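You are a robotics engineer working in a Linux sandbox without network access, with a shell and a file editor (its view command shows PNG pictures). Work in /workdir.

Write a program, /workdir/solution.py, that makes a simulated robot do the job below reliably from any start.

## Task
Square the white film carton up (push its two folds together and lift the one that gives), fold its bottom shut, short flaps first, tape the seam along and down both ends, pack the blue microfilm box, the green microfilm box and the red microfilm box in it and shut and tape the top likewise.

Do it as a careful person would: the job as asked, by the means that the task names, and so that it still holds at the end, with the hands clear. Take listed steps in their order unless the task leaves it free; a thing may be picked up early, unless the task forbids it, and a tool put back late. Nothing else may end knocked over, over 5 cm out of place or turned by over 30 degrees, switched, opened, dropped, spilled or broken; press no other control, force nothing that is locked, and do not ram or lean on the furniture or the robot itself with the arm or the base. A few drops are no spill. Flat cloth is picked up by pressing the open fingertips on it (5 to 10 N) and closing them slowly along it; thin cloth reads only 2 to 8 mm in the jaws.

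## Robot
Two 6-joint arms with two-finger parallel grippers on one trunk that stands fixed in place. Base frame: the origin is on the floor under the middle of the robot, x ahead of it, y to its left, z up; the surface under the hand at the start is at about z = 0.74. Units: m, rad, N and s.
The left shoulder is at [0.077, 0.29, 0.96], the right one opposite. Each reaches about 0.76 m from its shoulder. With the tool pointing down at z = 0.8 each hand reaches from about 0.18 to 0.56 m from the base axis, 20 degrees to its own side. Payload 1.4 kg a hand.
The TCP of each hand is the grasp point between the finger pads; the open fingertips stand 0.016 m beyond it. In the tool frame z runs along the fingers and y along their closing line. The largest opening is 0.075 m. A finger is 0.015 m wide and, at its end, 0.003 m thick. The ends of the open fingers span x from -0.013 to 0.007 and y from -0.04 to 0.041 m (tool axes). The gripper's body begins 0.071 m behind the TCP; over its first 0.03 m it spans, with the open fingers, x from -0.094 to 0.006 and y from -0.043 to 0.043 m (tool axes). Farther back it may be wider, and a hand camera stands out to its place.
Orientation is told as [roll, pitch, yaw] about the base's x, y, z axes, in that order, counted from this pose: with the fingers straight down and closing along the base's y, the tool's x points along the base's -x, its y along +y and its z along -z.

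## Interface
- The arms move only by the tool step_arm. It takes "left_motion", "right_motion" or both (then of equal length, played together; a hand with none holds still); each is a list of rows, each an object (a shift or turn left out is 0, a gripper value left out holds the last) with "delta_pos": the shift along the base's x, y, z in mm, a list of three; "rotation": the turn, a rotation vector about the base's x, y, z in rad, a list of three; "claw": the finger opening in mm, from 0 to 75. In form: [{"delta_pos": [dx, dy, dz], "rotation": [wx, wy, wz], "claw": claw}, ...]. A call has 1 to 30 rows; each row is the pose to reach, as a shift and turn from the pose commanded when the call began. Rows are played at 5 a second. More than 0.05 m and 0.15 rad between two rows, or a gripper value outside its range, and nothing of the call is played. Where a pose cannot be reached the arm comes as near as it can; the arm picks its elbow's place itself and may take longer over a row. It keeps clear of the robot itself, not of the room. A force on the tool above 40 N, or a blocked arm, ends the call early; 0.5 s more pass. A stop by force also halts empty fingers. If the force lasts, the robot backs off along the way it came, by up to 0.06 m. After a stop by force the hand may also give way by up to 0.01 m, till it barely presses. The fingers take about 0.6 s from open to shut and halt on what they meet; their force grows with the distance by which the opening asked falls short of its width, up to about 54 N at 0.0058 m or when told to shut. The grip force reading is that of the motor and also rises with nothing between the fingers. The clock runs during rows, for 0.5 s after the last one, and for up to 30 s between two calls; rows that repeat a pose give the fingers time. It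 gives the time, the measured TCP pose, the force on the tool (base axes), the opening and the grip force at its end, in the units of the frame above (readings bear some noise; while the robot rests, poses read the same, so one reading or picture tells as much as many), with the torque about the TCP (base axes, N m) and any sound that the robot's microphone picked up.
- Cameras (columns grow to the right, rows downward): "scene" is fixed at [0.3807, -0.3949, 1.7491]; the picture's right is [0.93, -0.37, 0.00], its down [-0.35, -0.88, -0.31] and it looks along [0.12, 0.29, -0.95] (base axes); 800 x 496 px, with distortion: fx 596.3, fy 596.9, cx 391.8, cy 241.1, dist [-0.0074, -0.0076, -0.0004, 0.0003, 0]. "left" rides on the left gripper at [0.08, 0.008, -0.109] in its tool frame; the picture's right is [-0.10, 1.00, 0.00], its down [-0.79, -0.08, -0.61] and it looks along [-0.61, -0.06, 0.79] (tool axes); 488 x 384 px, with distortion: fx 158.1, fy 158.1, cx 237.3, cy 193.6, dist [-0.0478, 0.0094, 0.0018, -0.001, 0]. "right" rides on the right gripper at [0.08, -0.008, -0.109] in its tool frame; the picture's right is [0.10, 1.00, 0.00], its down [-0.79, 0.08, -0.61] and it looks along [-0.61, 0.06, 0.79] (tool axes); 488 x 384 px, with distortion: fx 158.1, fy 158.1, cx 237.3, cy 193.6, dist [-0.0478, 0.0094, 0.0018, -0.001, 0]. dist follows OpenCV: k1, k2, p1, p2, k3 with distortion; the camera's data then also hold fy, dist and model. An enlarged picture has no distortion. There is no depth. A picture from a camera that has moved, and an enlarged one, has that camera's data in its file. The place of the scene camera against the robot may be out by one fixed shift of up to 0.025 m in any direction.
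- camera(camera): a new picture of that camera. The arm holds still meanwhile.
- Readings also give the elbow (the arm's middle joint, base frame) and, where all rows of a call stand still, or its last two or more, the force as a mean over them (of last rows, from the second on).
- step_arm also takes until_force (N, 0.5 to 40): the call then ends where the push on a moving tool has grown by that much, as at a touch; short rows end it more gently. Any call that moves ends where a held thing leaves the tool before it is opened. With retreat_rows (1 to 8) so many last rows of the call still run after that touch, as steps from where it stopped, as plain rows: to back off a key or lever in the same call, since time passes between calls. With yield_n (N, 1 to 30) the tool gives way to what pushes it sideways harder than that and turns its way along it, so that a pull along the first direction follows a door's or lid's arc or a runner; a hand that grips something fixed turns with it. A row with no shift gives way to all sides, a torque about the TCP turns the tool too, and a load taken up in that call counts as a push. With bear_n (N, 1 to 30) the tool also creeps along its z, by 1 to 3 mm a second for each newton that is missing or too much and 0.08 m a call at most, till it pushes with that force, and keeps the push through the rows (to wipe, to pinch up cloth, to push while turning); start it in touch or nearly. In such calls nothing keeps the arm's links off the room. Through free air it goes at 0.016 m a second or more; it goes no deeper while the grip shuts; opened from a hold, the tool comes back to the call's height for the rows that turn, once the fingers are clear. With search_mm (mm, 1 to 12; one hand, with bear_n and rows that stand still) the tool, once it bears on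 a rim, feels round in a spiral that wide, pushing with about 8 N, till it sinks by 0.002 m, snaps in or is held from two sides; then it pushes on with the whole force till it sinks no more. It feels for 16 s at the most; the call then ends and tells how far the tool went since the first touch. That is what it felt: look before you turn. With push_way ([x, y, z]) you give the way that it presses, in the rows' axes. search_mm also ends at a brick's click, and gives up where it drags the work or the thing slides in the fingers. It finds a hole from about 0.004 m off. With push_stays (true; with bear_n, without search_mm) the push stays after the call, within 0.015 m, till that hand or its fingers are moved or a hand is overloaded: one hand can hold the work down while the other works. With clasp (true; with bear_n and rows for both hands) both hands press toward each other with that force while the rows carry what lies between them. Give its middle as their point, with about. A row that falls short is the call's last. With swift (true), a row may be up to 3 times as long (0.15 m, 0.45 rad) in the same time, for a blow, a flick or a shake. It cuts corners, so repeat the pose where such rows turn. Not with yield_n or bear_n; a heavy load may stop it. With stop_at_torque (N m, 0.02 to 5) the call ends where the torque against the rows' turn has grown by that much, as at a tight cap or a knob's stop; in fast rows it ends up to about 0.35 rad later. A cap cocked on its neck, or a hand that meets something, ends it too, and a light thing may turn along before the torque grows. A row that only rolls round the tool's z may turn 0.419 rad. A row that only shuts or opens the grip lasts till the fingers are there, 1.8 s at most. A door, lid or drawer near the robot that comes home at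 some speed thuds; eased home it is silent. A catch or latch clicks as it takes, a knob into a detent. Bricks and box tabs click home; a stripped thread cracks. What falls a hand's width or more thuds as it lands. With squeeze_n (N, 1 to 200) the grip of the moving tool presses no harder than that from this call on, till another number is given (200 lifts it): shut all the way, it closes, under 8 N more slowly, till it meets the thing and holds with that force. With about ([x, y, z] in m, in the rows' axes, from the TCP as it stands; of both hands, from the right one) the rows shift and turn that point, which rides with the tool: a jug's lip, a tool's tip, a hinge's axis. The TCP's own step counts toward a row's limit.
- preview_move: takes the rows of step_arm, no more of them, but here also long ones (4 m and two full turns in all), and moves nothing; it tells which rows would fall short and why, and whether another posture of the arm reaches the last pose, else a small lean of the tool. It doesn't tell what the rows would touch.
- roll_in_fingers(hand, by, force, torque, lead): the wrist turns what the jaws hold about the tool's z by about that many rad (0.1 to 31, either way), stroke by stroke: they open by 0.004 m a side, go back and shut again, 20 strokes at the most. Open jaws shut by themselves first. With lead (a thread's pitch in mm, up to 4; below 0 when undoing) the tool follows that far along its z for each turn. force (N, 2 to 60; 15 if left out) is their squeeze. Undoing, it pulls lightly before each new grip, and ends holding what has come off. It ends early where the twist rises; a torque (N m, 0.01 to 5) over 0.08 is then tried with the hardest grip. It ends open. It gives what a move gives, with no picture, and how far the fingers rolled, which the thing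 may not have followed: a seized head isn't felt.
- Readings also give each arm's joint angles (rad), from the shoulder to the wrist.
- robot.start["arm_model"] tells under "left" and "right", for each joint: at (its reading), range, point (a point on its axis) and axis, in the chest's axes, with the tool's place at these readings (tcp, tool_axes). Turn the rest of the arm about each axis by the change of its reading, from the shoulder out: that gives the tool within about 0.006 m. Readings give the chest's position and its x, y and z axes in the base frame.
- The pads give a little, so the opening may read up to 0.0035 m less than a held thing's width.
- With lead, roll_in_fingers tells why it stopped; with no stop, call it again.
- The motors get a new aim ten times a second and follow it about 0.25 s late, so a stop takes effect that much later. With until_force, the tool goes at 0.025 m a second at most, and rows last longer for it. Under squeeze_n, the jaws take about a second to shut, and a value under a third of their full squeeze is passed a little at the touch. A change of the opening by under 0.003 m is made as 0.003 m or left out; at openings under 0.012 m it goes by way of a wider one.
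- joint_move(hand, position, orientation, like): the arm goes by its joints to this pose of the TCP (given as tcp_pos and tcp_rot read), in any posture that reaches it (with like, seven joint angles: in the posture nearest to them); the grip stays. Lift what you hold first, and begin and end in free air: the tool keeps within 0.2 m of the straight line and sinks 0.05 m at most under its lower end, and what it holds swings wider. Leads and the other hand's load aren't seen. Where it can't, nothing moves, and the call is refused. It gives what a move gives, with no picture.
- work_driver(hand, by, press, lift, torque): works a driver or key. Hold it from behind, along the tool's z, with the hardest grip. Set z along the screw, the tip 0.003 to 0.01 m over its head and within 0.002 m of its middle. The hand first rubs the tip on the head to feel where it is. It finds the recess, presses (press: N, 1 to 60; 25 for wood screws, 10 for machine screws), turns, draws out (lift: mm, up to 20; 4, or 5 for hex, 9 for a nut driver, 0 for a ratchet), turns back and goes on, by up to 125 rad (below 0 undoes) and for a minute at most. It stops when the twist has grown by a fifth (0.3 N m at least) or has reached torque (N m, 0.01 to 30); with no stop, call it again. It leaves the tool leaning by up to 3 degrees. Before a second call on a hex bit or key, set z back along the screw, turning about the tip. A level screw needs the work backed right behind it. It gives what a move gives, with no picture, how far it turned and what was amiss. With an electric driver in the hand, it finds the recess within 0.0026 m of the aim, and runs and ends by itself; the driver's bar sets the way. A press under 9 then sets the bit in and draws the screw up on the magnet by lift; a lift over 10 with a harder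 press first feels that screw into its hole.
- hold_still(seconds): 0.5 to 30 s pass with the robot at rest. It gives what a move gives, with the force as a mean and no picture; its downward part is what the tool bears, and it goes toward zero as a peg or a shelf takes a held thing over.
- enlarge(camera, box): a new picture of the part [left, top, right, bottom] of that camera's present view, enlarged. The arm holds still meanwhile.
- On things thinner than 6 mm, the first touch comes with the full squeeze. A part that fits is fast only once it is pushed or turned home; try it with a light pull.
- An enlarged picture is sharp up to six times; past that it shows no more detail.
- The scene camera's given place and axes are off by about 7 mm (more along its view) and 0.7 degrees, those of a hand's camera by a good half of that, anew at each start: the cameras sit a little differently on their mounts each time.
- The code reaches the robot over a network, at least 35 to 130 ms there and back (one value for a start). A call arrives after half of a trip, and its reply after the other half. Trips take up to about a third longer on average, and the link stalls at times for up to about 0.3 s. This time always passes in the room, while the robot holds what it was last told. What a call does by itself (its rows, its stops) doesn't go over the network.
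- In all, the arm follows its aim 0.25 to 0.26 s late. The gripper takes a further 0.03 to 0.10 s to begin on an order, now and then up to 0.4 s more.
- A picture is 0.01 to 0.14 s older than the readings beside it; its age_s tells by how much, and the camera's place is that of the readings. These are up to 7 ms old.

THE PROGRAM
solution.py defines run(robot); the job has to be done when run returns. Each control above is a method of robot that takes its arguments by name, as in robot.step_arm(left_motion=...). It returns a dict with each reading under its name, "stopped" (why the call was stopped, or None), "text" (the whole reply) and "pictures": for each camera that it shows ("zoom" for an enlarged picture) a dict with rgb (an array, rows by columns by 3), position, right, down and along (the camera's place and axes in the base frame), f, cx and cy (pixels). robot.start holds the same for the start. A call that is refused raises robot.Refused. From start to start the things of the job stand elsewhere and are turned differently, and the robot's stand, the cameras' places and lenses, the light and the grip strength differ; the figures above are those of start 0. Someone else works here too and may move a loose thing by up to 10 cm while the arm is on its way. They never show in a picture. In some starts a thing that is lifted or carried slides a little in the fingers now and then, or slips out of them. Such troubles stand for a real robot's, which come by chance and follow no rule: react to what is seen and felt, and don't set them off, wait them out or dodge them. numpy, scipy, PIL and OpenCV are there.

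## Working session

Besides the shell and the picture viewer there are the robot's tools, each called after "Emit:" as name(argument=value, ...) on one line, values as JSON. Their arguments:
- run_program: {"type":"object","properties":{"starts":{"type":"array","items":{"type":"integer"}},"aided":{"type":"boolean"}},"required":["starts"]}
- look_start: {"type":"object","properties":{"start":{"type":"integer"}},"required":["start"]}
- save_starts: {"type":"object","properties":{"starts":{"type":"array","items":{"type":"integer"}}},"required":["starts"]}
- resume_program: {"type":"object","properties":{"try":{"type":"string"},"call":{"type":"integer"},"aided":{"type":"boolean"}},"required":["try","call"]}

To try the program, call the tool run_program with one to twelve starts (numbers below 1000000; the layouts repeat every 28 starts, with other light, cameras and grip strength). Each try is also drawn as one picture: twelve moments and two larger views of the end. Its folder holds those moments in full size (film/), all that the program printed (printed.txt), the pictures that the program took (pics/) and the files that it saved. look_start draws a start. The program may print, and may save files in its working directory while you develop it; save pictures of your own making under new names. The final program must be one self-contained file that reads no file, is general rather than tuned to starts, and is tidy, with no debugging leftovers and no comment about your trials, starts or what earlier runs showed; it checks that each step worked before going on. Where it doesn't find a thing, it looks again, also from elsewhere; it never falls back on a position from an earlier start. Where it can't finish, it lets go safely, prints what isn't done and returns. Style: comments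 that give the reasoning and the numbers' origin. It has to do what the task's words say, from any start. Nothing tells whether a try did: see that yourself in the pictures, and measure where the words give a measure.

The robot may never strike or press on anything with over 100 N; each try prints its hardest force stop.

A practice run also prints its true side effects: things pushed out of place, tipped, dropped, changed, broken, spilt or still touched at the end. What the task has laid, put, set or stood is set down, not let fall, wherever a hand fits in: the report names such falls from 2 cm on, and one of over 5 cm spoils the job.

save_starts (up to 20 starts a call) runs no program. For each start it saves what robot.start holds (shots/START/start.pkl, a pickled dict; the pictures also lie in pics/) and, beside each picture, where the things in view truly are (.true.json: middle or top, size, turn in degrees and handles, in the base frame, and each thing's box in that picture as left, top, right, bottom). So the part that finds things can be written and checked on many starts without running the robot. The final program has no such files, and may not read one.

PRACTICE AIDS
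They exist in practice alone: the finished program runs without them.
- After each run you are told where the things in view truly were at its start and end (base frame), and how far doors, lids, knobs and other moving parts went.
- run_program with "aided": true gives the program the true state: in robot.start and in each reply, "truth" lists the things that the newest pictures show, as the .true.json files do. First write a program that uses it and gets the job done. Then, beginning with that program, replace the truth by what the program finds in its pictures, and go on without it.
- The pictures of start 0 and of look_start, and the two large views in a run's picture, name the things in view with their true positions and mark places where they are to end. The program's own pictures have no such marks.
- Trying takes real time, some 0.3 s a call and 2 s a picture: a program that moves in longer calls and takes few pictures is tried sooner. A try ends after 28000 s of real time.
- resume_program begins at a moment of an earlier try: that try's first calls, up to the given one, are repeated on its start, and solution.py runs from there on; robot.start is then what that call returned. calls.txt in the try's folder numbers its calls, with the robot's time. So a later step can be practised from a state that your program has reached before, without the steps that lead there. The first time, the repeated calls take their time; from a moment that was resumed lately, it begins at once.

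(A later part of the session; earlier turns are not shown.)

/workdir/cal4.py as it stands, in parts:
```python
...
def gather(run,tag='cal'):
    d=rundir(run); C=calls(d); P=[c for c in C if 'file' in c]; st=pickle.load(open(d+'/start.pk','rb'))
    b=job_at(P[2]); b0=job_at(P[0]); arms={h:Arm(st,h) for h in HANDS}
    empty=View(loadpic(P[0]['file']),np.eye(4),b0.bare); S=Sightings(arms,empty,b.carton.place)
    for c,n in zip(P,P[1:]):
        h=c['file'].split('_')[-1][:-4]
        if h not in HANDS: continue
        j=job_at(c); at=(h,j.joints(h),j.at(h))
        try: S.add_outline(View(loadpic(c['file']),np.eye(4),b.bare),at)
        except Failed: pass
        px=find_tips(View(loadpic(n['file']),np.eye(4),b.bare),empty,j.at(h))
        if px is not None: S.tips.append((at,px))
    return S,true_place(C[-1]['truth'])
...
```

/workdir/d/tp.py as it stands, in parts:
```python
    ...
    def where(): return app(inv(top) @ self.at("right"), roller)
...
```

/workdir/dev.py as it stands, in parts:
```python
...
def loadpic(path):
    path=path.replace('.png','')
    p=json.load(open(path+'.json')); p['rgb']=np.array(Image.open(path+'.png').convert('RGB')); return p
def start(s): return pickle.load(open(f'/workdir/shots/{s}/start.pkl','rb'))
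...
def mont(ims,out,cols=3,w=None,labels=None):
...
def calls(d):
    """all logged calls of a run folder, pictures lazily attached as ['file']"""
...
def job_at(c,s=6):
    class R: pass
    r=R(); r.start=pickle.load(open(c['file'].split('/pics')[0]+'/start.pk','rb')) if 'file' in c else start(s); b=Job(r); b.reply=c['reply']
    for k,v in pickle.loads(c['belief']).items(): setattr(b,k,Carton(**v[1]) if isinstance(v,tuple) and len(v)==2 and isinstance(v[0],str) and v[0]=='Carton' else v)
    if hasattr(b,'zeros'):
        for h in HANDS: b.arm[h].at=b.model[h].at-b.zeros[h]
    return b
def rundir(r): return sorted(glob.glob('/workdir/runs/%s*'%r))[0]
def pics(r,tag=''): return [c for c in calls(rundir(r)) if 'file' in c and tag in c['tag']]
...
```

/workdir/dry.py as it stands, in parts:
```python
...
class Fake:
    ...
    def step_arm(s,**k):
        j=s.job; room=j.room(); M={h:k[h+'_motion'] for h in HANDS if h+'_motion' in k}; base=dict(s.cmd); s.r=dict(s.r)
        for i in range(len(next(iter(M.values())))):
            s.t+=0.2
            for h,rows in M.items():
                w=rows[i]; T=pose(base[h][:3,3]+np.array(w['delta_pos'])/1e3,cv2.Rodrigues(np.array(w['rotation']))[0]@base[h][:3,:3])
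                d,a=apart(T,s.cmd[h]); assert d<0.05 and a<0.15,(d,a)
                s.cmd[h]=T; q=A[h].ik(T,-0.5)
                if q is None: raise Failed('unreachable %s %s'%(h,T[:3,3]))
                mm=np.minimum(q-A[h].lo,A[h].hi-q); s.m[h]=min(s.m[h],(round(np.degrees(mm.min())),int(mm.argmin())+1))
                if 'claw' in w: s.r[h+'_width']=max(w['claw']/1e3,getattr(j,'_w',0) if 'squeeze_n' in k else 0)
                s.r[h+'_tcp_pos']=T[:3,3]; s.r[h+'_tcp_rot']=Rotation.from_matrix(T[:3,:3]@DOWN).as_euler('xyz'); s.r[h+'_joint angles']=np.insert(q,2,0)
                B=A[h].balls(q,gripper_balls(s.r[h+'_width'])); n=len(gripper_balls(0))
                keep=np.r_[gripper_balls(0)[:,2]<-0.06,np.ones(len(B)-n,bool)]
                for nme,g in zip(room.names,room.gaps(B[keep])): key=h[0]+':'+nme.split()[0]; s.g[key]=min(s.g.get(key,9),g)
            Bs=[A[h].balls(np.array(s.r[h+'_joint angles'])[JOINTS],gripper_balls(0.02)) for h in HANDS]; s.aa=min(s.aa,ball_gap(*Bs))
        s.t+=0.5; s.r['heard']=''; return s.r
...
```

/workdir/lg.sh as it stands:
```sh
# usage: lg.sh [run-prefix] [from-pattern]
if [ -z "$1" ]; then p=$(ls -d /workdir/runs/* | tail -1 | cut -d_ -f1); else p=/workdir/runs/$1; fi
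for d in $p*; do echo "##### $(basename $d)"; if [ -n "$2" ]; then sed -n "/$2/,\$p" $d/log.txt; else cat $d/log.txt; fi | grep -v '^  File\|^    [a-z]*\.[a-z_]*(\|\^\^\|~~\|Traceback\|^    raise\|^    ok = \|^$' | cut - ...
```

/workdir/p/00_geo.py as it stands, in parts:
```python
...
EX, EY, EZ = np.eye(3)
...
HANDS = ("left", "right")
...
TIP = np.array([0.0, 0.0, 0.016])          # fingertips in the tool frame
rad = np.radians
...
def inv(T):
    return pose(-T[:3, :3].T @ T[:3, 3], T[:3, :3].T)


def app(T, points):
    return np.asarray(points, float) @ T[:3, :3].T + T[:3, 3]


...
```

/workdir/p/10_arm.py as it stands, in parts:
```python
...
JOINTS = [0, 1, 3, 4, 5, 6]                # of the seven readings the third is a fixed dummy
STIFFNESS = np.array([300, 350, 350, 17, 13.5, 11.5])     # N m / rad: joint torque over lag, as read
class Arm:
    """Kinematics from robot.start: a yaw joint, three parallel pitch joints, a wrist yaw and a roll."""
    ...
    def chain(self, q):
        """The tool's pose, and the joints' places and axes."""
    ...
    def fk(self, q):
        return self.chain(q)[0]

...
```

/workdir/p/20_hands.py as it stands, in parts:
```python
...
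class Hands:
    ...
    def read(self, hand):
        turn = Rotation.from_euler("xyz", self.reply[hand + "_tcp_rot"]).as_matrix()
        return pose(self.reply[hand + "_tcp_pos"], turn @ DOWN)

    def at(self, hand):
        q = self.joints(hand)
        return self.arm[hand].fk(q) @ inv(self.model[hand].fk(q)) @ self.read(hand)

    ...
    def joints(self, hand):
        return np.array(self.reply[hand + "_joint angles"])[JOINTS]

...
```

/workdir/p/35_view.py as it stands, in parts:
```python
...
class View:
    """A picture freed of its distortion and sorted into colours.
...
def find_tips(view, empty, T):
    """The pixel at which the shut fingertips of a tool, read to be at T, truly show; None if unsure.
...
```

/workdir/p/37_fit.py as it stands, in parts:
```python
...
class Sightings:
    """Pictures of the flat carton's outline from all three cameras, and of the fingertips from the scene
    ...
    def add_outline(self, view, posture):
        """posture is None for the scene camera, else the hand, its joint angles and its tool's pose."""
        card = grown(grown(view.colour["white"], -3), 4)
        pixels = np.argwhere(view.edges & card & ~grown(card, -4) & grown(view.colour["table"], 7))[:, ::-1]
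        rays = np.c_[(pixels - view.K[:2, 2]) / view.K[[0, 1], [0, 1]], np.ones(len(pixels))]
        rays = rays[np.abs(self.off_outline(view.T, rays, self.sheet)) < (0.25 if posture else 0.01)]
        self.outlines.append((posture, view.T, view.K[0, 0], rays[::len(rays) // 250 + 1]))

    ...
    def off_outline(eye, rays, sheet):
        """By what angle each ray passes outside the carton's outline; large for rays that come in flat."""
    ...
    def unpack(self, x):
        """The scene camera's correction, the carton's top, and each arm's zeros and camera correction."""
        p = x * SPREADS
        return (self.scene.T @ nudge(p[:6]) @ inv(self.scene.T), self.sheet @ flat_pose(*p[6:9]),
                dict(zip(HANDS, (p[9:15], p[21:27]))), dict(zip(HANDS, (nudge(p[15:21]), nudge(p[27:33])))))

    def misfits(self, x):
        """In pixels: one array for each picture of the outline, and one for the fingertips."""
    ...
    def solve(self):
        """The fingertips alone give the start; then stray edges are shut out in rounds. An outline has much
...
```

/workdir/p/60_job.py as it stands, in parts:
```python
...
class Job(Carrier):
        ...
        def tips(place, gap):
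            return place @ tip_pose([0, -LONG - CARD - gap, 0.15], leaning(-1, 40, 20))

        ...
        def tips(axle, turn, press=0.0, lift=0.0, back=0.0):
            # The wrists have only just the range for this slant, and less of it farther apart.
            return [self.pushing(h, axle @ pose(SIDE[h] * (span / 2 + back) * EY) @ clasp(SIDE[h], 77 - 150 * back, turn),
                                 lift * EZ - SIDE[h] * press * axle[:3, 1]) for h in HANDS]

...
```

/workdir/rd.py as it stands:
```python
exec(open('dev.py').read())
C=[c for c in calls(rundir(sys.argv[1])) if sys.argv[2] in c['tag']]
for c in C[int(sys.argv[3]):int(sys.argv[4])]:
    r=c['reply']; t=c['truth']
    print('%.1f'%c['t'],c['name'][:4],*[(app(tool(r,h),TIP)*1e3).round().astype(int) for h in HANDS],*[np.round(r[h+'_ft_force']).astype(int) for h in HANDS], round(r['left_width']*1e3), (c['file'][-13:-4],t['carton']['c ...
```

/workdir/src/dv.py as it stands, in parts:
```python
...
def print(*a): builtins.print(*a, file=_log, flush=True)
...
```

Emit:
run_program(starts=[1,2,5,6], aided=true)

```text
start 1: the program ran to its end; ended at 164 s after 93 calls; force stops 0; side effects: film box red is still touched; picture: runs/087_start1/film.png
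truly, at the start (base frame, m): white film carton middle [0.516, -0.161, 0.742], turned -87.0 degrees; blue microfilm box middle [0.51, 0.204, 0.789], turned 26.0 degrees; white film carton inside top [0.464, -0.163, 0.828], turned -87.0 degrees; green microfilm box middle [0.625, 0.081, 0.789], turned 37.0 degrees; red microfilm box middle [0.638, 0.27, 0.789], turned 75.0 degrees; white film carton left bottom flap middle [0.417, -0.13, 0.749], turned to 0.0 degrees (shut 90.0, open 0.0); white film carton front bottom flap middle [0.414, -0.166, 0.742], turned to 0.0 degrees (shut 90.0, open 0.0); white film carton left wall middle [0.514, -0.126, 0.749], turned to 2.0 degrees (shut 90.0, open 0.0); white film carton back bottom flap middle [0.422, -0.335, 0.752], turned to 0.0 degrees (shut 90.0, open 0.0); white film carton back wall middle [0.523, -0.331, 0.752], turned to 178.0 degrees (shut 90.0, open 0.0); white film carton left top flap middle [0.611, -0.122, 0.749], turned to 0.0 degrees (shut 90.0, open 0.0); white film carton front top flap middle [0.617, -0.157, 0.742], turned to 0.0 degrees (shut 90.0, open 0.0)
truly, at the end (base frame, m): white film carton middle [0.516, -0.161, 0.742], turned -87.0 degrees; blue microfilm box middle [0.51, 0.204, 0.789], turned 26.0 degrees; white film carton inside top [0.464, -0.163, 0.828], turned -87.0 degrees; green microfilm box middle [0.625, 0.081, 0.789], turned 37.0 degrees; red microfilm box middle [0.643, 0.27, 0.791], turned 76.0 degrees; red tape gun middle [0.409, -0.674, 0.769], turned 29.0 degrees; leaflet middle [0.876, 0.007, 0.873], turned -104.0 degrees; white film carton left top flap middle [0.611, -0.122, 0.749], turned to 0.0 degrees (shut 90.0, open 0.0); white film carton right bottom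 flap middle [0.427, -0.37, 0.745], turned to -0.0 degrees (shut 90.0, open 0.0); white film carton left wall middle [0.514, -0.126, 0.749], turned to 2.0 degrees (shut 90.0, open 0.0); white film carton front top flap middle [0.617, -0.157, 0.742], turned to 0.0 degrees (shut 90.0, open 0.0); white film carton back bottom flap middle [0.422, -0.335, 0.752], turned to 0.0 degrees (shut 90.0, open 0.0); white film carton left bottom flap middle [0.417, -0.13, 0.749], turned to 0.0 degrees (shut 90.0, open 0.0)
truly, parts that move: white film carton left bottom flap turns from 90 (shut) to 0 (open) degrees: 0 at the start, 0 to 0 on the way, 0 at the end; white film carton front bottom flap turns from 90 (shut) to 0 (open) degrees: 0 at the start, 0 to 0 on the way, 0 at the end; white film carton left wall turns from 90 (shut) to 0 (open) degrees: 2 at the start, 2 to 2 on the way, 2 at the end; white film carton back bottom flap turns from 90 (shut) to 0 (open) degrees: 0 at the start, 0 to 0 on the way, 0 at the end; white film carton back wall turns from 90 (shut) to 0 (open) degrees: 178 at the start, 178 to 178 on the way, 178 at the end; white film carton left top flap turns from 90 (shut) to 0 (open) degrees: 0 at the start, 0 to 0 on the way, 0 at the end; white film carton front top flap turns from 90 (shut) to 0 (open) degrees: 0 at the start, 0 to 0 on the way, 0 at the end; white film carton back top flap turns from 90 (shut) to 0 (open) degrees: 0 at the start, 0 to 0 on the way, 0 at the end
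FAIL 2 moving the boxes aside <run_path>.Failed: a pose is out of reach

start 2: the program ran to its end; ended at 564 s after 245 calls; force stops 0; side effects: film carton back bottom is still touched; film carton front bottom is still touched; picture: runs/087_start2/film.png
truly, at the start (base frame, m): white film carton middle [0.469, -0.175, 0.742], turned -50.0 degrees; blue microfilm box middle [0.391, 0.169, 0.789], turned -16.0 degrees; white film carton inside top [0.429, -0.209, 0.828], turned -50.0 degrees; green microfilm box middle [0.416, 0.07, 0.789], turned 129.0 degrees; red microfilm box middle [0.543, 0.171, 0.789], turned -76.0 degrees; white film carton left bottom flap middle [0.372, -0.212, 0.749], turned to 0.0 degrees (shut 90.0, open 0.0); white film carton front bottom flap middle [0.391, -0.241, 0.742], turned to 0.0 degrees (shut 90.0, open 0.0); white film carton left wall middle [0.446, -0.149, 0.749], turned to 2.0 degrees (shut 90.0, open 0.0); white film carton left top flap middle [0.52, -0.085, 0.749], turned to 0.0 degrees (shut 90.0, open 0.0); white film carton front top flap middle [0.546, -0.11, 0.742], turned to 0.0 degrees (shut 90.0, open 0.0); white film carton back bottom flap middle [0.501, -0.37, 0.752], turned to 0.0 degrees (shut 90.0, open 0.0); white film carton back wall middle [0.579, -0.305, 0.752], turned to 178.0 degrees (shut 90.0, open 0.0)
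truly, at the end (base frame, m): white film carton middle [0.354, -0.161, 0.884], turned -90.0 degrees; blue microfilm box middle [0.426, 0.342, 0.789], turned 87.0 degrees; white film carton inside top [0.441, -0.161, 0.936], turned -90.0 degrees; green microfilm box middle [0.51, 0.346, 0.789], turned 88.0 degrees; red microfilm box middle [0.339, 0.348, 0.789], turned -92.0 degrees; white film carton left bottom flap middle [0.441, -0.083, 0.938], turned to 89.6 degrees (shut 90.0, open 0.0); white film carton left wall middle [0.441, -0.04, 0.884], turned to 89.1 degrees (shut 90.0, open 0.0); white film carton front bottom flap middle [0.398, -0.161, 0.944], turned to 87.3 degrees (shut 90.0, open 0.0); white film carton back bottom flap middle [0.485, -0.163, 0.944], turned to 86.9 degrees (shut 90.0, open 0.0); white film carton back wall middle [0.528, -0.163, 0.884], turned to 90.9 degrees (shut 90.0, open 0.0); white film carton right bottom flap middle [0.442, -0.241, 0.939], turned to 89.6 degrees (shut 90.0, open 0.0); white film carton left top flap middle [0.441, -0.04, 0.787], turned to 0.0 degrees (shut 90.0, open 0.0); white film carton front top flap middle [0.355, -0.161, 0.783], turned to 0.4 degrees (shut 90.0, open 0.0); white film carton right wall middle [0.441, -0.284, 0.884], turned to 89.1 degrees (shut 90.0, open 0.0); white film carton right top flap middle [0.441, -0.283, 0.787], turned to 0.7 degrees (shut 90.0, open 0.0); leaflet middle [0.827, -0.124, 0.873], turned -73.0 degrees
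truly, parts that move: white film carton left bottom flap turns from 90 (shut) to 0 (open) degrees: 0 at the start, 0 to 101.6 on the way, 89.6 at the end; white film carton front bottom flap turns from 90 (shut) to 0 (open) degrees: 0 at the start, -2 to 90.3 on the way, 87.3 at the end; white film carton left wall turns from 90 (shut) to 0 (open) degrees: 2 at the start, 2 to 133.4 on the way, 89.1 at the end; white film carton left top flap turns from 90 (shut) to 0 (open) degrees: 0 at the start, 0 to 0 on the way, 0 at the end; white film carton front top flap turns from 90 (shut) to 0 (open) degrees: 0 at the start, -1.6 to 1.9 on the way, 0.4 at the end; white film carton back bottom flap turns from 90 (shut) to 0 (open) degrees: 0 at the start, -14 to 90.3 on the way, 86.9 at the end; white film carton back wall turns from 90 (shut) to 0 (open) degrees: 178 at the start, 46.6 to 178 on the way, 90.9 at the end; white film carton back top flap turns from 90 (shut) to 0 (open) degrees: 0 at the start, 0 to 4.6 on the way, 3.3 at the end
FAIL 8 taping the bottom <run_path>.Failed: a move was cut short: stopped in row 22 (right hand): the held thing left the tool; the commanded pose is now the measured one

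start 5: the program ran to its end; ended at 67 s after 41 calls; force stops 0; side effects: none; picture: runs/087_start5/film.png
truly, at the start (base frame, m): blue microfilm box middle [0.3, 0.109, 0.789], turned 36.0 degrees; white film carton inside top [0.338, -0.065, 0.828], turned -90.0 degrees; green microfilm box middle [0.403, 0.159, 0.789], turned -84.0 degrees; red microfilm box middle [0.572, 0.194, 0.789], turned 3.0 degrees; white film carton left bottom flap middle [0.293, -0.03, 0.749], turned to 0.0 degrees (shut 90.0, open 0.0); white film carton front bottom flap middle [0.289, -0.065, 0.742], turned to 0.0 degrees (shut 90.0, open 0.0); white film carton left wall middle [0.39, -0.03, 0.749], turned to 2.0 degrees (shut 90.0, open 0.0); white film carton back bottom flap middle [0.289, -0.235, 0.752], turned to 0.0 degrees (shut 90.0, open 0.0); white film carton back wall middle [0.39, -0.235, 0.752], turned to 178.0 degrees (shut 90.0, open 0.0); white film carton left top flap middle [0.487, -0.03, 0.749], turned to 0.0 degrees (shut 90.0, open 0.0); white film carton front top flap middle [0.491, -0.065, 0.742], turned to 0.0 degrees (shut 90.0, open 0.0); white film carton back top flap middle [0.491, -0.235, 0.752], turned to 0.0 degrees (shut 90.0, open 0.0)
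truly, at the end (base frame, m): white film carton middle [0.39, -0.065, 0.742], turned -90.0 degrees; blue microfilm box middle [0.3, 0.109, 0.789], turned 36.0 degrees; white film carton inside top [0.338, -0.065, 0.828], turned -90.0 degrees; green microfilm box middle [0.403, 0.159, 0.789], turned -84.0 degrees; red microfilm box middle [0.572, 0.194, 0.789], turned 3.0 degrees; white film carton left top flap middle [0.487, -0.03, 0.749], turned to 0.0 degrees (shut 90.0, open 0.0); white film carton front top flap middle [0.491, -0.065, 0.742], turned to 0.0 degrees (shut 90.0, open 0.0); white film carton left bottom flap middle [0.293, -0.03, 0.749], turned to 0.0 degrees (shut 90.0, open 0.0); white film carton left wall middle [0.39, -0.03, 0.749], turned to 2.0 degrees (shut 90.0, open 0.0); white film carton front bottom flap middle [0.289, -0.065, 0.742], turned to 0.0 degrees (shut 90.0, open 0.0); leaflet middle [0.799, -0.03, 0.873], turned -90.0 degrees; white film carton back top flap middle [0.491, -0.235, 0.752], turned to 0.0 degrees (shut 90.0, open 0.0); white film carton back bottom flap middle [0.289, -0.235, 0.752], turned to 0.0 degrees (shut 90.0, open 0.0); white film carton back wall middle [0.39, -0.235, 0.752], turned to 178.0 degrees (shut 90.0, open 0.0)
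truly, parts that move: white film carton left bottom flap turns from 90 (shut) to 0 (open) degrees: 0 at the start, 0 to 0 on the way, 0 at the end; white film carton front bottom flap turns from 90 (shut) to 0 (open) degrees: 0 at the start, 0 to 0 on the way, 0 at the end; white film carton left wall turns from 90 (shut) to 0 (open) degrees: 2 at the start, 2 to 2 on the way, 2 at the end; white film carton back bottom flap turns from 90 (shut) to 0 (open) degrees: 0 at the start, 0 to 0 on the way, 0 at the end; white film carton back wall turns from 90 (shut) to 0 (open) degrees: 178 at the start, 178 to 178 on the way, 178 at the end; white film carton left top flap turns from 90 (shut) to 0 (open) degrees: 0 at the start, 0 to 0 on the way, 0 at the end; white film carton front top flap turns from 90 (shut) to 0 (open) degrees: 0 at the start, 0 to 0 on the way, 0 at the end; white film carton back top flap turns from 90 (shut) to 0 (open) degrees: 0 at the start, 0 to 0 on the way, 0 at the end
FAIL 0 finding the things <run_path>.Failed: a move was cut short: out of reach

start 6: the program ran to its end; ended at 698 s after 323 calls; force stops 0; side effects: none; picture: runs/087_start6/film.png
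truly, at the start (base frame, m): white film carton middle [0.49, -0.115, 0.742], turned -90.0 degrees; blue microfilm box middle [0.371, 0.161, 0.789], turned 64.0 degrees; white film carton inside top [0.438, -0.115, 0.828], turned -90.0 degrees; green microfilm box middle [0.546, 0.168, 0.789], turned 91.0 degrees; red microfilm box middle [0.665, 0.073, 0.789], turned 20.0 degrees; white film carton left bottom flap middle [0.393, -0.08, 0.749], turned to 0.0 degrees (shut 90.0, open 0.0); white film carton front bottom flap middle [0.389, -0.115, 0.742], turned to 0.0 degrees (shut 90.0, open 0.0); white film carton back bottom flap middle [0.389, -0.285, 0.752], turned to 0.0 degrees (shut 90.0, open 0.0); white film carton left wall middle [0.49, -0.08, 0.749], turned to 2.0 degrees (shut 90.0, open 0.0); white film carton back wall middle [0.49, -0.285, 0.752], turned to 178.0 degrees (shut 90.0, open 0.0); white film carton left top flap middle [0.587, -0.08, 0.749], turned to 0.0 degrees (shut 90.0, open 0.0); white film carton front top flap middle [0.591, -0.115, 0.742], turned to 0.0 degrees (shut 90.0, open 0.0)
truly, at the end (base frame, m): white film carton middle [0.346, -0.163, 0.884], turned -90.0 degrees; blue microfilm box middle [0.415, 0.353, 0.789], turned 90.0 degrees; white film carton inside top [0.432, -0.164, 0.936], turned -90.0 degrees; green microfilm box middle [0.329, 0.358, 0.789], turned 90.0 degrees; red microfilm box middle [0.499, 0.357, 0.789], turned 97.0 degrees; red tape gun middle [0.368, -0.663, 0.769], turned 33.0 degrees; white film carton right wall middle [0.432, -0.285, 0.884], turned to 90.3 degrees (shut 90.0, open 0.0)
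truly, parts that move: white film carton left bottom flap turns from 90 (shut) to 0 (open) degrees: 0 at the start, 0 to 101.8 on the way, 90 at the end; white film carton front bottom flap turns from 90 (shut) to 0 (open) degrees: 0 at the start, -1.5 to 90.3 on the way, 90.3 at the end; white film carton back bottom flap turns from 90 (shut) to 0 (open) degrees: 0 at the start, -14.1 to 90.3 on the way, 90.1 at the end; white film carton left wall turns from 90 (shut) to 0 (open) degrees: 2 at the start, 2 to 133.7 on the way, 90.3 at the end; white film carton back wall turns from 90 (shut) to 0 (open) degrees: 178 at the start, 46.3 to 178 on the way, 89.7 at the end; white film carton left top flap turns from 90 (shut) to 0 (open) degrees: 0 at the start, 0 to 0 on the way, 0 at the end; white film carton front top flap turns from 90 (shut) to 0 (open) degrees: 0 at the start, -1.8 to 1.9 on the way, 0.5 at the end; white film carton back top flap turns from 90 (shut) to 0 (open) degrees: 0 at the start, 0 to 4.7 on the way, 1.8 at the end
ok t=698
```

```bash
cd /workdir; sh lg.sh 087 | grep -v 'roller.*\]  $\|^    check\|heard' | cut -c1-150 | sed 's/ | b .*//' | awk '/roller/{n++; if(n%4!=1) next} {print}'
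```

```text
##### 087_start1
== 0 finding the things t=0 cpu=0
    carton [ 0.543 -0.185  0.04 ] 2.0 False 0.96 0.0
    eye [-11.  21.   0.] [ 0.   1.1 -0.1] rim 1.14 1894
     left [ 0.1  0.3  0.1  2.7  0.2 -3.3] [-2.  1.  3.] tips [0.3, 0.6, 2.1, 1.1, 1.1, 3.3, 0.8, 1.2]
     right [ 1.   0.3 -0.3  2.8  2.7  5.4] [-5.  4.  3.] tips [2.3, 1.6, 1.9, 1.6, 3.5, 1.1, 1.2]
    carton [ 0.505 -0.16   0.041] 2.0 False 0.96 0.01
    C [0.516, -0.161, 0.742] yaw -87.0 tilt 0
== 1 moving the tape gun aside t=131 cpu=19
    take gun [ 0.587 -0.538  0.395] [ 0.586 -0.538  0.393]
    width 0.0218
    C [0.516, -0.161, 0.742] yaw -87.0 tilt 0
== 2 moving the boxes aside t=152 cpu=20
    take red [0.629 0.27  1.324] [0.635 0.277 1.291]
    width 0.04
    return self.arm[hand].against(T, self.weight[hand] + [(at, -np.asarray(force, float))])
<run_path>.Failed: a pose is out of reach
    C [0.516, -0.161, 0.742] yaw -87.0 tilt 0
##### 087_start2
== 0 finding the things t=0 cpu=0
    carton [ 0.479 -0.164  0.71 ] 2.0 False 0.88 0.0
    eye [ 1. -5.  7.] [-0.2  0.4  0.3] rim 1.4 1866
     left [-2.4  1.2 -0.6  2.9 -3.   0.6] [-2.  2. -2.] tips [0.6, 1.5, 4.2, 2.0, 0.1, 1.2]
     right [ 0.1 -0.2  0.  -0.5 -1.2  0.8] [-3.  4.  8.] tips [1.2, 0.3, 2.0, 3.2, 2.4, 1.2, 2.1]
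    carton [ 0.47  -0.172  0.719] 2.0 False 0.88 0.0
    C [0.469, -0.175, 0.742] yaw -50.0 tilt 0
== 1 moving the tape gun aside t=127 cpu=18
    take gun [ 0.607 -0.611 -0.27 ] [ 0.605 -0.604 -0.18 ]
    width 0.0218
    C [0.469, -0.175, 0.742] yaw -50.0 tilt 0
== 2 moving the boxes aside t=148 cpu=19
    take red [0.541 0.175 1.834] [0.535 0.182 1.891]
    width 0.0393
    take blue [ 0.389  0.171 -0.25 ] [ 0.385  0.172 -0.196]
    width 0.0393
    take green [0.415 0.073 2.254] [0.412 0.073 2.308]
    width 0.0393
    C [0.469, -0.175, 0.742] yaw -50.0 tilt 0
== 3 pulling the flat carton into reach t=220 cpu=21
    carton [ 0.472 -0.173  0.719] 2.0 False 0.88 0.0
    carton [ 0.446 -0.162 -0.13 ] 2.0 False 0.69 0.0
    carton [ 0.448 -0.158  0.02 ] 2.0 False 0.69 0.0
    C [0.445, -0.161, 0.742] yaw -90.0 tilt 0
== 4 squaring the carton t=282 cpu=23
    levels -8.705095059692407e-05 0.0018936926612929117
    carton [ 0.466 -0.153  0.025] 90 False 0.96 0.0
    C [0.462, -0.158, 0.742] yaw -89.0 tilt 0 lew=90
== 5 standing it bottom up t=351 cpu=25
    flap 0.0033
    carton [ 0.434 -0.153  0.052] 90.0 True 0.55 0.12
    C [0.345, -0.155, 0.884] yaw -88.0 tilt 90 lew=84
== 6 lining it up t=385 cpu=26
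    C [0.345, -0.155, 0.884] yaw -88.0 tilt 90 lew=84
== 7 folding the bottom shut t=385 cpu=26
    carton [ 0.438 -0.156  0.032] 90.0 True 0.64 0.05
    carton [ 0.442 -0.158  0.052] 90.0 True 0.69 0.07
    flap 0.003
    anchor [ 0.03  -0.079  0.001]
    flap 0.0026
    holder [0.003 0.089 0.003]
    carton [ 0.441 -0.155  0.022] 90.0 True 0.78 0.0
    holder [-0.001  0.088  0.001]
    C [0.351, -0.156, 0.884] yaw -90.0 tilt 90 bab=90 bat=3 frb=90 leb=90 lew=89 rib=90
== 8 taping the bottom t=529 cpu=29
    take gun [ 0.36  -0.67   0.524] [ 0.363 -0.669  0.553]
    width 0.0218
    felt TRUE [  2. -65.  15.] carton [-3. -1.] -1
      563.7 STOP stopped in row 22 (right hand): the held thing left the tool; the commanded pose is now the measured one
<run_path>.Failed: a move was cut short: stopped in row 22 (right hand): the held thing left the tool; the commanded pose is now the measured one
    C [0.354, -0.161, 0.884] yaw -90.0 tilt 90 bab=87 bat=3 frb=87 leb=90 lew=89 rib=90
##### 087_start5
== 0 finding the things t=0 cpu=0
    carton [ 0.391 -0.047  0.004] 2.0 False 0.99 0.0
      66.9 right hand out of reach, approached as far as the arm can: row 8 (row 8: the arm would meet the other arm; short by 0.033 m and 0.105 rad)
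<run_path>.Failed: a move was cut short: out of reach
    C [0.39, -0.065, 0.742] yaw -90.0 tilt 0
##### 087_start6
== 0 finding the things t=0 cpu=0
    carton [ 0.486 -0.113  0.002] 2.0 False 0.99 0.0
    eye [29. -2.  1.] [-0.2  1.1 -0.8] rim 1.11 2132
     left [-0.7  0.1  0.1 -0.7 -2.4  0.6] [-5. -2.  7.] tips [0.5, 2.5, 1.9, 0.3, 0.7, 0.8, 1.1]
     right [-0.6 -0.4  0.2 -0.3  0.   1.2] [-6.  1. -2.] tips [1.7, 1.9, 2.1, 1.4, 1.0, 1.5, 1.5]
    carton [ 0.492 -0.122 -0.007] 2.0 False 0.99 0.0
    C [0.49, -0.115, 0.742] yaw -90.0 tilt 0
== 1 moving the tape gun aside t=138 cpu=21
    take gun [ 0.475 -0.552  0.183] [ 0.471 -0.547  0.233]
    width 0.0217
    C [0.49, -0.115, 0.742] yaw -90.0 tilt 0
== 2 moving the boxes aside t=158 cpu=21
    take green [0.55  0.16  1.574] [0.548 0.166 1.617]
    width 0.0391
    take blue [0.376 0.156 1.107] [0.373 0.158 1.137]
    width 0.0391
    take red [0.669 0.066 0.344] [0.666 0.071 0.364]
    width 0.04
    C [0.49, -0.115, 0.742] yaw -90.0 tilt 0
== 3 pulling the flat carton into reach t=229 cpu=25
    carton [ 0.492 -0.122 -0.007] 2.0 False 0.99 0.0
    carton [ 0.449 -0.161  0.   ] 2.0 False 0.7 0.0
    C [0.49, -0.115, 0.742] yaw -90.0 tilt 0
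== 4 squaring the carton t=260 cpu=26
    levels 0.001600331281635713 0.0021447831488639046
    carton [ 0.466 -0.157  0.   ] 90 False 0.78 0.0
    C [0.49, -0.115, 0.742] yaw -90.0 tilt 0 lew=90
== 5 standing it bottom up t=330 cpu=28
    flap 0.0034
    carton [ 0.43  -0.157  0.052] 90.0 True 0.53 0.04
    C [0.341, -0.153, 0.884] yaw -87.0 tilt 90 lew=86
== 6 lining it up t=364 cpu=29
    C [0.341, -0.153, 0.884] yaw -87.0 tilt 90 lew=86
== 7 folding the bottom shut t=364 cpu=29
    carton [ 0.432 -0.158  0.032] 90.0 True 0.62 0.01
    carton [ 0.435 -0.154  0.012] 90.0 True 0.68 0.11
    flap 0.0031
    anchor [ 0.031 -0.078  0.002]
    flap 0.0028
    holder [0.004 0.089 0.003]
    carton [ 0.435 -0.156 -0.008] 90.0 True 0.73 0.0
    holder [0.001 0.091 0.001]
    C [0.345, -0.154, 0.884] yaw -90.0 tilt 90 bab=90 bat=3 frb=90 leb=90 lew=90 rib=90
== 8 taping the bottom t=517 cpu=32
    take gun [ 0.363 -0.67   0.524] [ 0.36  -0.669  0.553]
    width 0.0217
    felt TRUE [  2. -64.  16.] carton [-3.  2.] 0
    felt TRUE [  -4. -137.  -59.] carton [-3.  2.] 0
      roller [  -3. -135.  -47.] [ 0.  2. -0.] rip TRUE [  -9. -134.  -53.] carton [-3.  2.] 0
      roller [   0. -100.   16.] [0. 3. 3.] rip TRUE [ -7. -98.  15.] carton [-3.  2.] 0
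      roller [ -2. -17.  15.] [0. 3. 3.] rip TRUE [-10. -18.  15.] carton [-3.  2.] 0
      roller [-1. 73. 15.] [ 0.  3. -1.] rip TRUE [-10.  70.  14.] carton [-4.  2.] 0
    steadier [-0.019  0.063  0.003]
    felt TRUE [ -3. 137. -13.] carton [-2. -0.] 0
      roller [  0. 135. -20.] [ 0.  1. -1.] rip TRUE [-11. 137. -22.] carton [-2. -2.] 0
    carton [ 0.435 -0.166 -0.013] 90.0 True 1.0 0.0
    C [0.346, -0.163, 0.884] yaw -90.0 tilt 90 bab=90 frb=90 leb=90 lew=90 rib=90
```

```bash
cd /workdir && cat > t1.py <<'E'
import sys; A_=sys.argv[1:]; sys.argv=sys.argv[:1]
exec(open('cal4.py').read())
def gather2(run):
    d=rundir(run); C=calls(d); P=[c for c in C if 'file' in c and c['tag'] in('pre','cal','finding the things')]; st=pickle.load(open(d+'/start.pk','rb'))
    arms={h:Arm(st,h) for h in HANDS}; b=job_at(P[2]); b0=job_at(P[0]); k=1 if run[:3]=='087' else 0
    empty=View(loadpic(P[k]['file']),np.eye(4),b0.bare); S=Sightings(arms,empty,b.carton.place); S.dirs={}
    for i,c in enumerate(P):
        h=c['file'].split('_')[-1][:-4]
        if h not in HANDS or job_at(c).calibrated: continue
        n=P[i-1] if k else P[i+1]
        j=job_at(c); at=(h,j.joints(h),j.read(h)); idx=[id(x) for x in C].index(id(c))
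        dq=np.zeros(6)
        for e in C[:idx][::-1]:
            dd=at[1]-np.array(e['reply'][h+'_joint angles'])[JOINTS]; dq=np.where((dq==0)&(np.abs(dd)>0.03),np.sign(dd),dq)
        S.dirs[at[1].tobytes()]=dq
        try: S.add_outline(View(loadpic(c['file']),np.eye(4),b.bare),at)
        except Failed: pass
        px=find_tips(View(loadpic(n['file']),np.eye(4),b.bare),empty,j.read(h))
        if px is not None: S.tips.append((at,px))
    return S
def grav(arm,q):
    T,pts,dirs=arm.chain(q); M=[(app(T,[-0.035,0,-0.11]),9.,6),(pts[4],4.,4),((pts[2]+pts[3])/2,8.,3),((pts[1]+pts[2])/2,12.,2)]
    return sum((np.cross(p-pts,-w*EZ)*dirs).sum(1)*(np.arange(6)<n) for p,w,n in M)
for run in A_:
    S=gather2(run); x0=S.solve(); o,t=S.misfits(x0); used=[np.abs(m)<4 for m in o]; good=np.hypot(*t.T)<7
    G={at[1].tobytes():grav(S.arms[at[0]],at[1]) for at in [a[0] for a in S.outlines[1:]]+[a[0] for a in S.tips]}
    for name,sig in (('none',np.zeros(18)),('dir',np.r_[rad([.5,.3,.3,1,1,2]),np.zeros(12)]),('gsign',np.r_[np.zeros(6),rad([0,0,0,1,1,2]),np.zeros(6)]),('flex',np.r_[np.zeros(12),np.ones(6)]),('all',np.r_[rad([.5,.3,.3,1,1,2]),rad([0,0,0,1,1,2]),np.ones(6)])):
        def mis(y):
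            fix,sheet,zeros,mounts=S.unpack(y[:33]); e=y[33:]*sig
            def tl(h,q,T):
                k=q.tobytes(); return S.arms[h].fk(q+zeros[h]+e[:6]*S.dirs[k]+e[6:12]*np.tanh(G[k]/0.05)+e[12:]*G[k]/STIFFNESS)@inv(S.arms[h].fk(q))@T
            r=np.concatenate([(f*S.off_outline(tl(*at)@mounts[at[0]]@inv(at[2])@eye if at else fix@eye,rays[u],sheet)) for (at,eye,f,rays),u in zip(S.outlines,used)])
            return r,np.array([S.scene.px(app(inv(fix)@tl(*at),TIP))-p for at,p in S.tips])[good]
        def w(y):
            r,tt=mis(y); return np.r_[0.24*np.arcsinh(r/0.8),1.5*np.arcsinh(tt.ravel()/1.5),y]
        s=least_squares(w,np.r_[x0,np.zeros(18)],max_nfev=8); r,tt=mis(s.x); e=s.x[33:]*sig
        print(run,'%5s cost %.0f rim %.2f tip %.2f'%(name,s.cost,np.median(np.abs(r)),np.median(np.hypot(*tt.T))),*([np.degrees(e[:6]).round(1)] if sig[0] else []),*([np.degrees(e[9:12]).round(1)] if sig[9] else []),*([e[13:].round(2)] if sig[13] else []),flush=True)
E
cp t1.py cal5.py; export OMP_NUM_THREADS=1 OPENBLAS_NUM_THREADS=1; (python3 cal5.py 086_start2 086_start6 087_start2 > v/o1.txt 2>&1 & python3 cal5.py 086_start1 086_start5 087_start6 > v/o2.txt 2>&1; wait); cat v/o1.txt v/o2.txt
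```

```text
086_start2  none cost 139 rim 0.78 tip 1.93
086_start2   dir cost 133 rim 0.70 tip 1.88 [-0.1  0.1 -0.1 -0.1 -0.1 -0.1]
086_start2 gsign cost 136 rim 0.73 tip 1.44 [ 0.1  0.2 -0.3]
086_start2  flex cost 132 rim 0.68 tip 1.75 [ 0.41 -0.73  0.11  0.13 -0.36]
086_start2   all cost 125 rim 0.68 tip 1.72 [-0.1  0.1 -0.1 -0.2 -0.1 -0.2] [ 0.2  0.3 -0.3] [ 0.03 -0.51 -0.01 -0.12 -0.23]
086_start6  none cost 113 rim 0.67 tip 1.38
086_start6   dir cost 105 rim 0.60 tip 1.50 [-0.1  0.1 -0.1 -0.4  0.   0. ]
086_start6 gsign cost 112 rim 0.66 tip 1.41 [ 0.1 -0.1  0.3]
086_start6  flex cost 108 rim 0.59 tip 1.21 [ 0.64  0.54  0.09 -0.02  0.65]
086_start6   all cost 98 rim 0.57 tip 1.24 [-0.1  0.  -0.1 -0.4  0.1  0.1] [ 0.3 -0.2  0.3] [0.43 0.54 0.01 0.18 0.03]
087_start2  none cost 104 rim 0.72 tip 1.40
087_start2   dir cost 103 rim 0.70 tip 1.36 [-0.   0.  -0.  -0.  -0.  -0.1]
087_start2 gsign cost 99 rim 0.73 tip 1.47 [ 0.3  0.  -0. ]
087_start2  flex cost 96 rim 0.70 tip 1.39 [ 0.54  0.39  0.21  0.16 -0.41]
087_start2   all cost 91 rim 0.65 tip 1.08 [-0.1  0.1 -0.  -0.1 -0.1 -0.2] [ 0.3 -0.  -0.1] [0.48 0.54 0.1  0.24 0.02]
086_start1  none cost 118 rim 0.68 tip 1.00
086_start1   dir cost 117 rim 0.66 tip 1.21 [-0.1  0.   0.  -0.  -0.1 -0. ]
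086_start1 gsign cost 118 rim 0.67 tip 1.02 [0.  0.  0.1]
086_start1  flex cost 111 rim 0.58 tip 0.98 [0.42 1.03 0.02 0.12 0.52]
086_start1   all cost 115 rim 0.58 tip 1.00 [-0.   0.   0.1  0.  -0.1  0.1] [ 0.1 -0.   0.3] [ 0.41  0.95 -0.01  0.09 -0.07]
086_start5  none cost 125 rim 0.73 tip 1.30
086_start5   dir cost 121 rim 0.72 tip 1.28 [-0.1 -0.  -0.   0.   0.1 -0.1]
086_start5 gsign cost 122 rim 0.75 tip 1.19 [ 0.1 -0.   0.4]
086_start5  flex cost 123 rim 0.72 tip 1.27 [ 0.29 -0.31  0.04  0.    0.61]
086_start5   all cost 117 rim 0.73 tip 1.07 [-0.  -0.   0.   0.   0.2 -0.1] [ 0.3 -0.1  0.1] [ 0.2  -0.25 -0.06  0.14  0.12]
087_start6  none cost 86 rim 0.59 tip 1.42
087_start6   dir cost 79 rim 0.56 tip 1.28 [ 0.1  0.  -0.3 -0.5  0.3  0.3]
087_start6 gsign cost 77 rim 0.56 tip 1.16 [ 0.3 -0.2  0.4]
087_start6  flex cost 77 rim 0.54 tip 1.07 [ 0.47  0.03  0.18 -0.03  0.42]
087_start6   all cost 71 rim 0.49 tip 1.01 [ 0.1 -0.  -0.2 -0.4  0.3  0.3] [ 0.5 -0.3  0.3] [ 0.4  -0.22  0.01  0.2   0.13]
```

```bash
cd /workdir && sh lg.sh 087_start2 "== 8" | cut -c1-150; python3 rd.py 087_start2 taping 8 30 | cut -c1-150; python3 rd.py 087_start5 finding 32 45 | cut -c1-100; python3 - <<'E'
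exec(open('/workdir/dev.py').read())
P=pics('087_start2','taping'); Q=pics('087_start5')
mont([loadpic(c['file'])['rgb'] for c in (P[-4],P[-3],Q[-3])],'a.jpg',3,560)
E
```

```text
##### 087_start2
== 8 taping the bottom t=529 cpu=29
    take gun [ 0.36  -0.67   0.524] [ 0.363 -0.669  0.553]
    width 0.0218
    check 0.001 0.0 15
      roller [ -4. -70.  31.] [0. 0. 0.]  
      roller [ -4. -69.  25.] [0. 0. 0.]  
      roller [ -4. -70.  21.] [0. 0. 0.]  
      roller [ -4. -71.  16.] [0. 0. 0.]  
      roller [  1. -69.  15.] [0. 0. 0.]  
      roller [  5. -68.  15.] [0. 0. 0.]  
    felt TRUE [  2. -65.  15.] carton [-3. -1.] -1
      roller [ -2. -70.  40.] [ 0.  0. -1.]  
      563.7 STOP stopped in row 22 (right hand): the held thing left the tool; the commanded pose is now the measured one
<run_path>.Failed: a move was cut short: stopped in row 22 (right hand): the held thing left the tool; the commanded pose is now the measured one
    C [0.354, -0.161, 0.884] yaw -90.0 tilt 90 bab=87 bat=3 frb=87 leb=90 lew=89 rib=90 | b [0.426, 0.342, 0.789] 87 | g [0.51, 0.346, 0.789] 88 | r [
548.2 came [437 -83 953] [ 466 -210 1180] [-1  2 16] [4 2 0] 50 ('258_scene', [0.351, -0.157, 0.884], -90.0, 90, 'leb=90 frb=90 lew=89 bab=90 baw=91 b
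550.0 step [437 -83 953] [ 465 -212 1161] [-1  2 16] [ 1  2 -3] 50 
551.0 step [437 -83 953] [ 465 -211 1156] [-1  2 16] [ 1  2 -3] 50 
552.2 step [437 -83 953] [ 465 -211 1151] [-2  3 16] [ 1  0 -3] 50 
553.4 step [437 -83 953] [ 465 -213 1146] [-2  2 16] [ 2  0 -2] 50 
554.6 step [437 -83 953] [ 466 -212 1146] [-2  2 16] [ 0  0 -2] 50 
555.8 step [438 -83 953] [ 467 -213 1146] [-1  3 16] [0 0 1] 50 
555.8 came [438 -83 953] [ 467 -213 1146] [-1  3 16] [0 0 1] 50 ('265_scene', [0.351, -0.157, 0.884], -90.0, 90, 'leb=90 frb=90 lew=89 bab=90 baw=91 b
558.1 step [438 -83 953] [ 466 -212 1170] [-1  3 15] [-2 -2 -5] 50 
563.7 step [442 -89 961] [ 466 -416 1118] [-2  2  4] [0 0 0] 50 
563.7 came [442 -89 961] [ 466 -416 1118] [-2  2  4] [0 0 0] 50 ('268_scene', [0.354, -0.161, 0.884], -90.0, 90, 'leb=90 frb=87 lew=89 bab=87 baw=91 b
563.7 came [442 -89 961] [ 466 -416 1118] [-2  2  4] [0 0 0] 50 ('/269_left', [0.354, -0.161, 0.884], -90.0, 90, 'leb=90 frb=87 lew=89 bab=87 baw=91 b
563.7 came [442 -89 961] [ 466 -416 1118] [-2  2  4] [0 0 0] 50 ('270_right', [0.354, -0.161, 0.884], -90.0, 90, 'leb=90 frb=87 lew=89 bab=87 baw=91 b
54.7 step [312  29 971] [ 217 -455 1004] [ 2 -2  1] [ 1 -1  0] 0 
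55.8 hold [312  29 971] [ 217 -455 1004] [ 1 -1  1] [0 0 0] 0 
55.8 came [312  29 971] [ 217 -455 1004] [ 1 -1  1] [0 0 0] 0 ('041_scene', [0.39, -0.065, 0.742], -
55.8 came [312  29 971] [ 217 -455 1004] [ 1 -1  1] [0 0 0] 0 ('/042_left', [0.39, -0.065, 0.742], -
64.7 step [311  29 971] [ 544 -154 1024] [1 0 0] [-7 -8 -2] 0 
66.9 step [311  29 971] [525  25 963] [ 1 -1  0] [-3 -6  0] 0 
66.9 came [311  29 971] [525  25 963] [ 1 -1  0] [-3 -6  0] 0 ('046_scene', [0.39, -0.065, 0.742], -
66.9 came [311  29 971] [525  25 963] [ 1 -1  0] [-3 -6  0] 0 ('/047_left', [0.39, -0.065, 0.742], -
66.9 came [311  29 971] [525  25 963] [ 1 -1  0] [-3 -6  0] 0 ('048_right', [0.39, -0.065, 0.742], -
```

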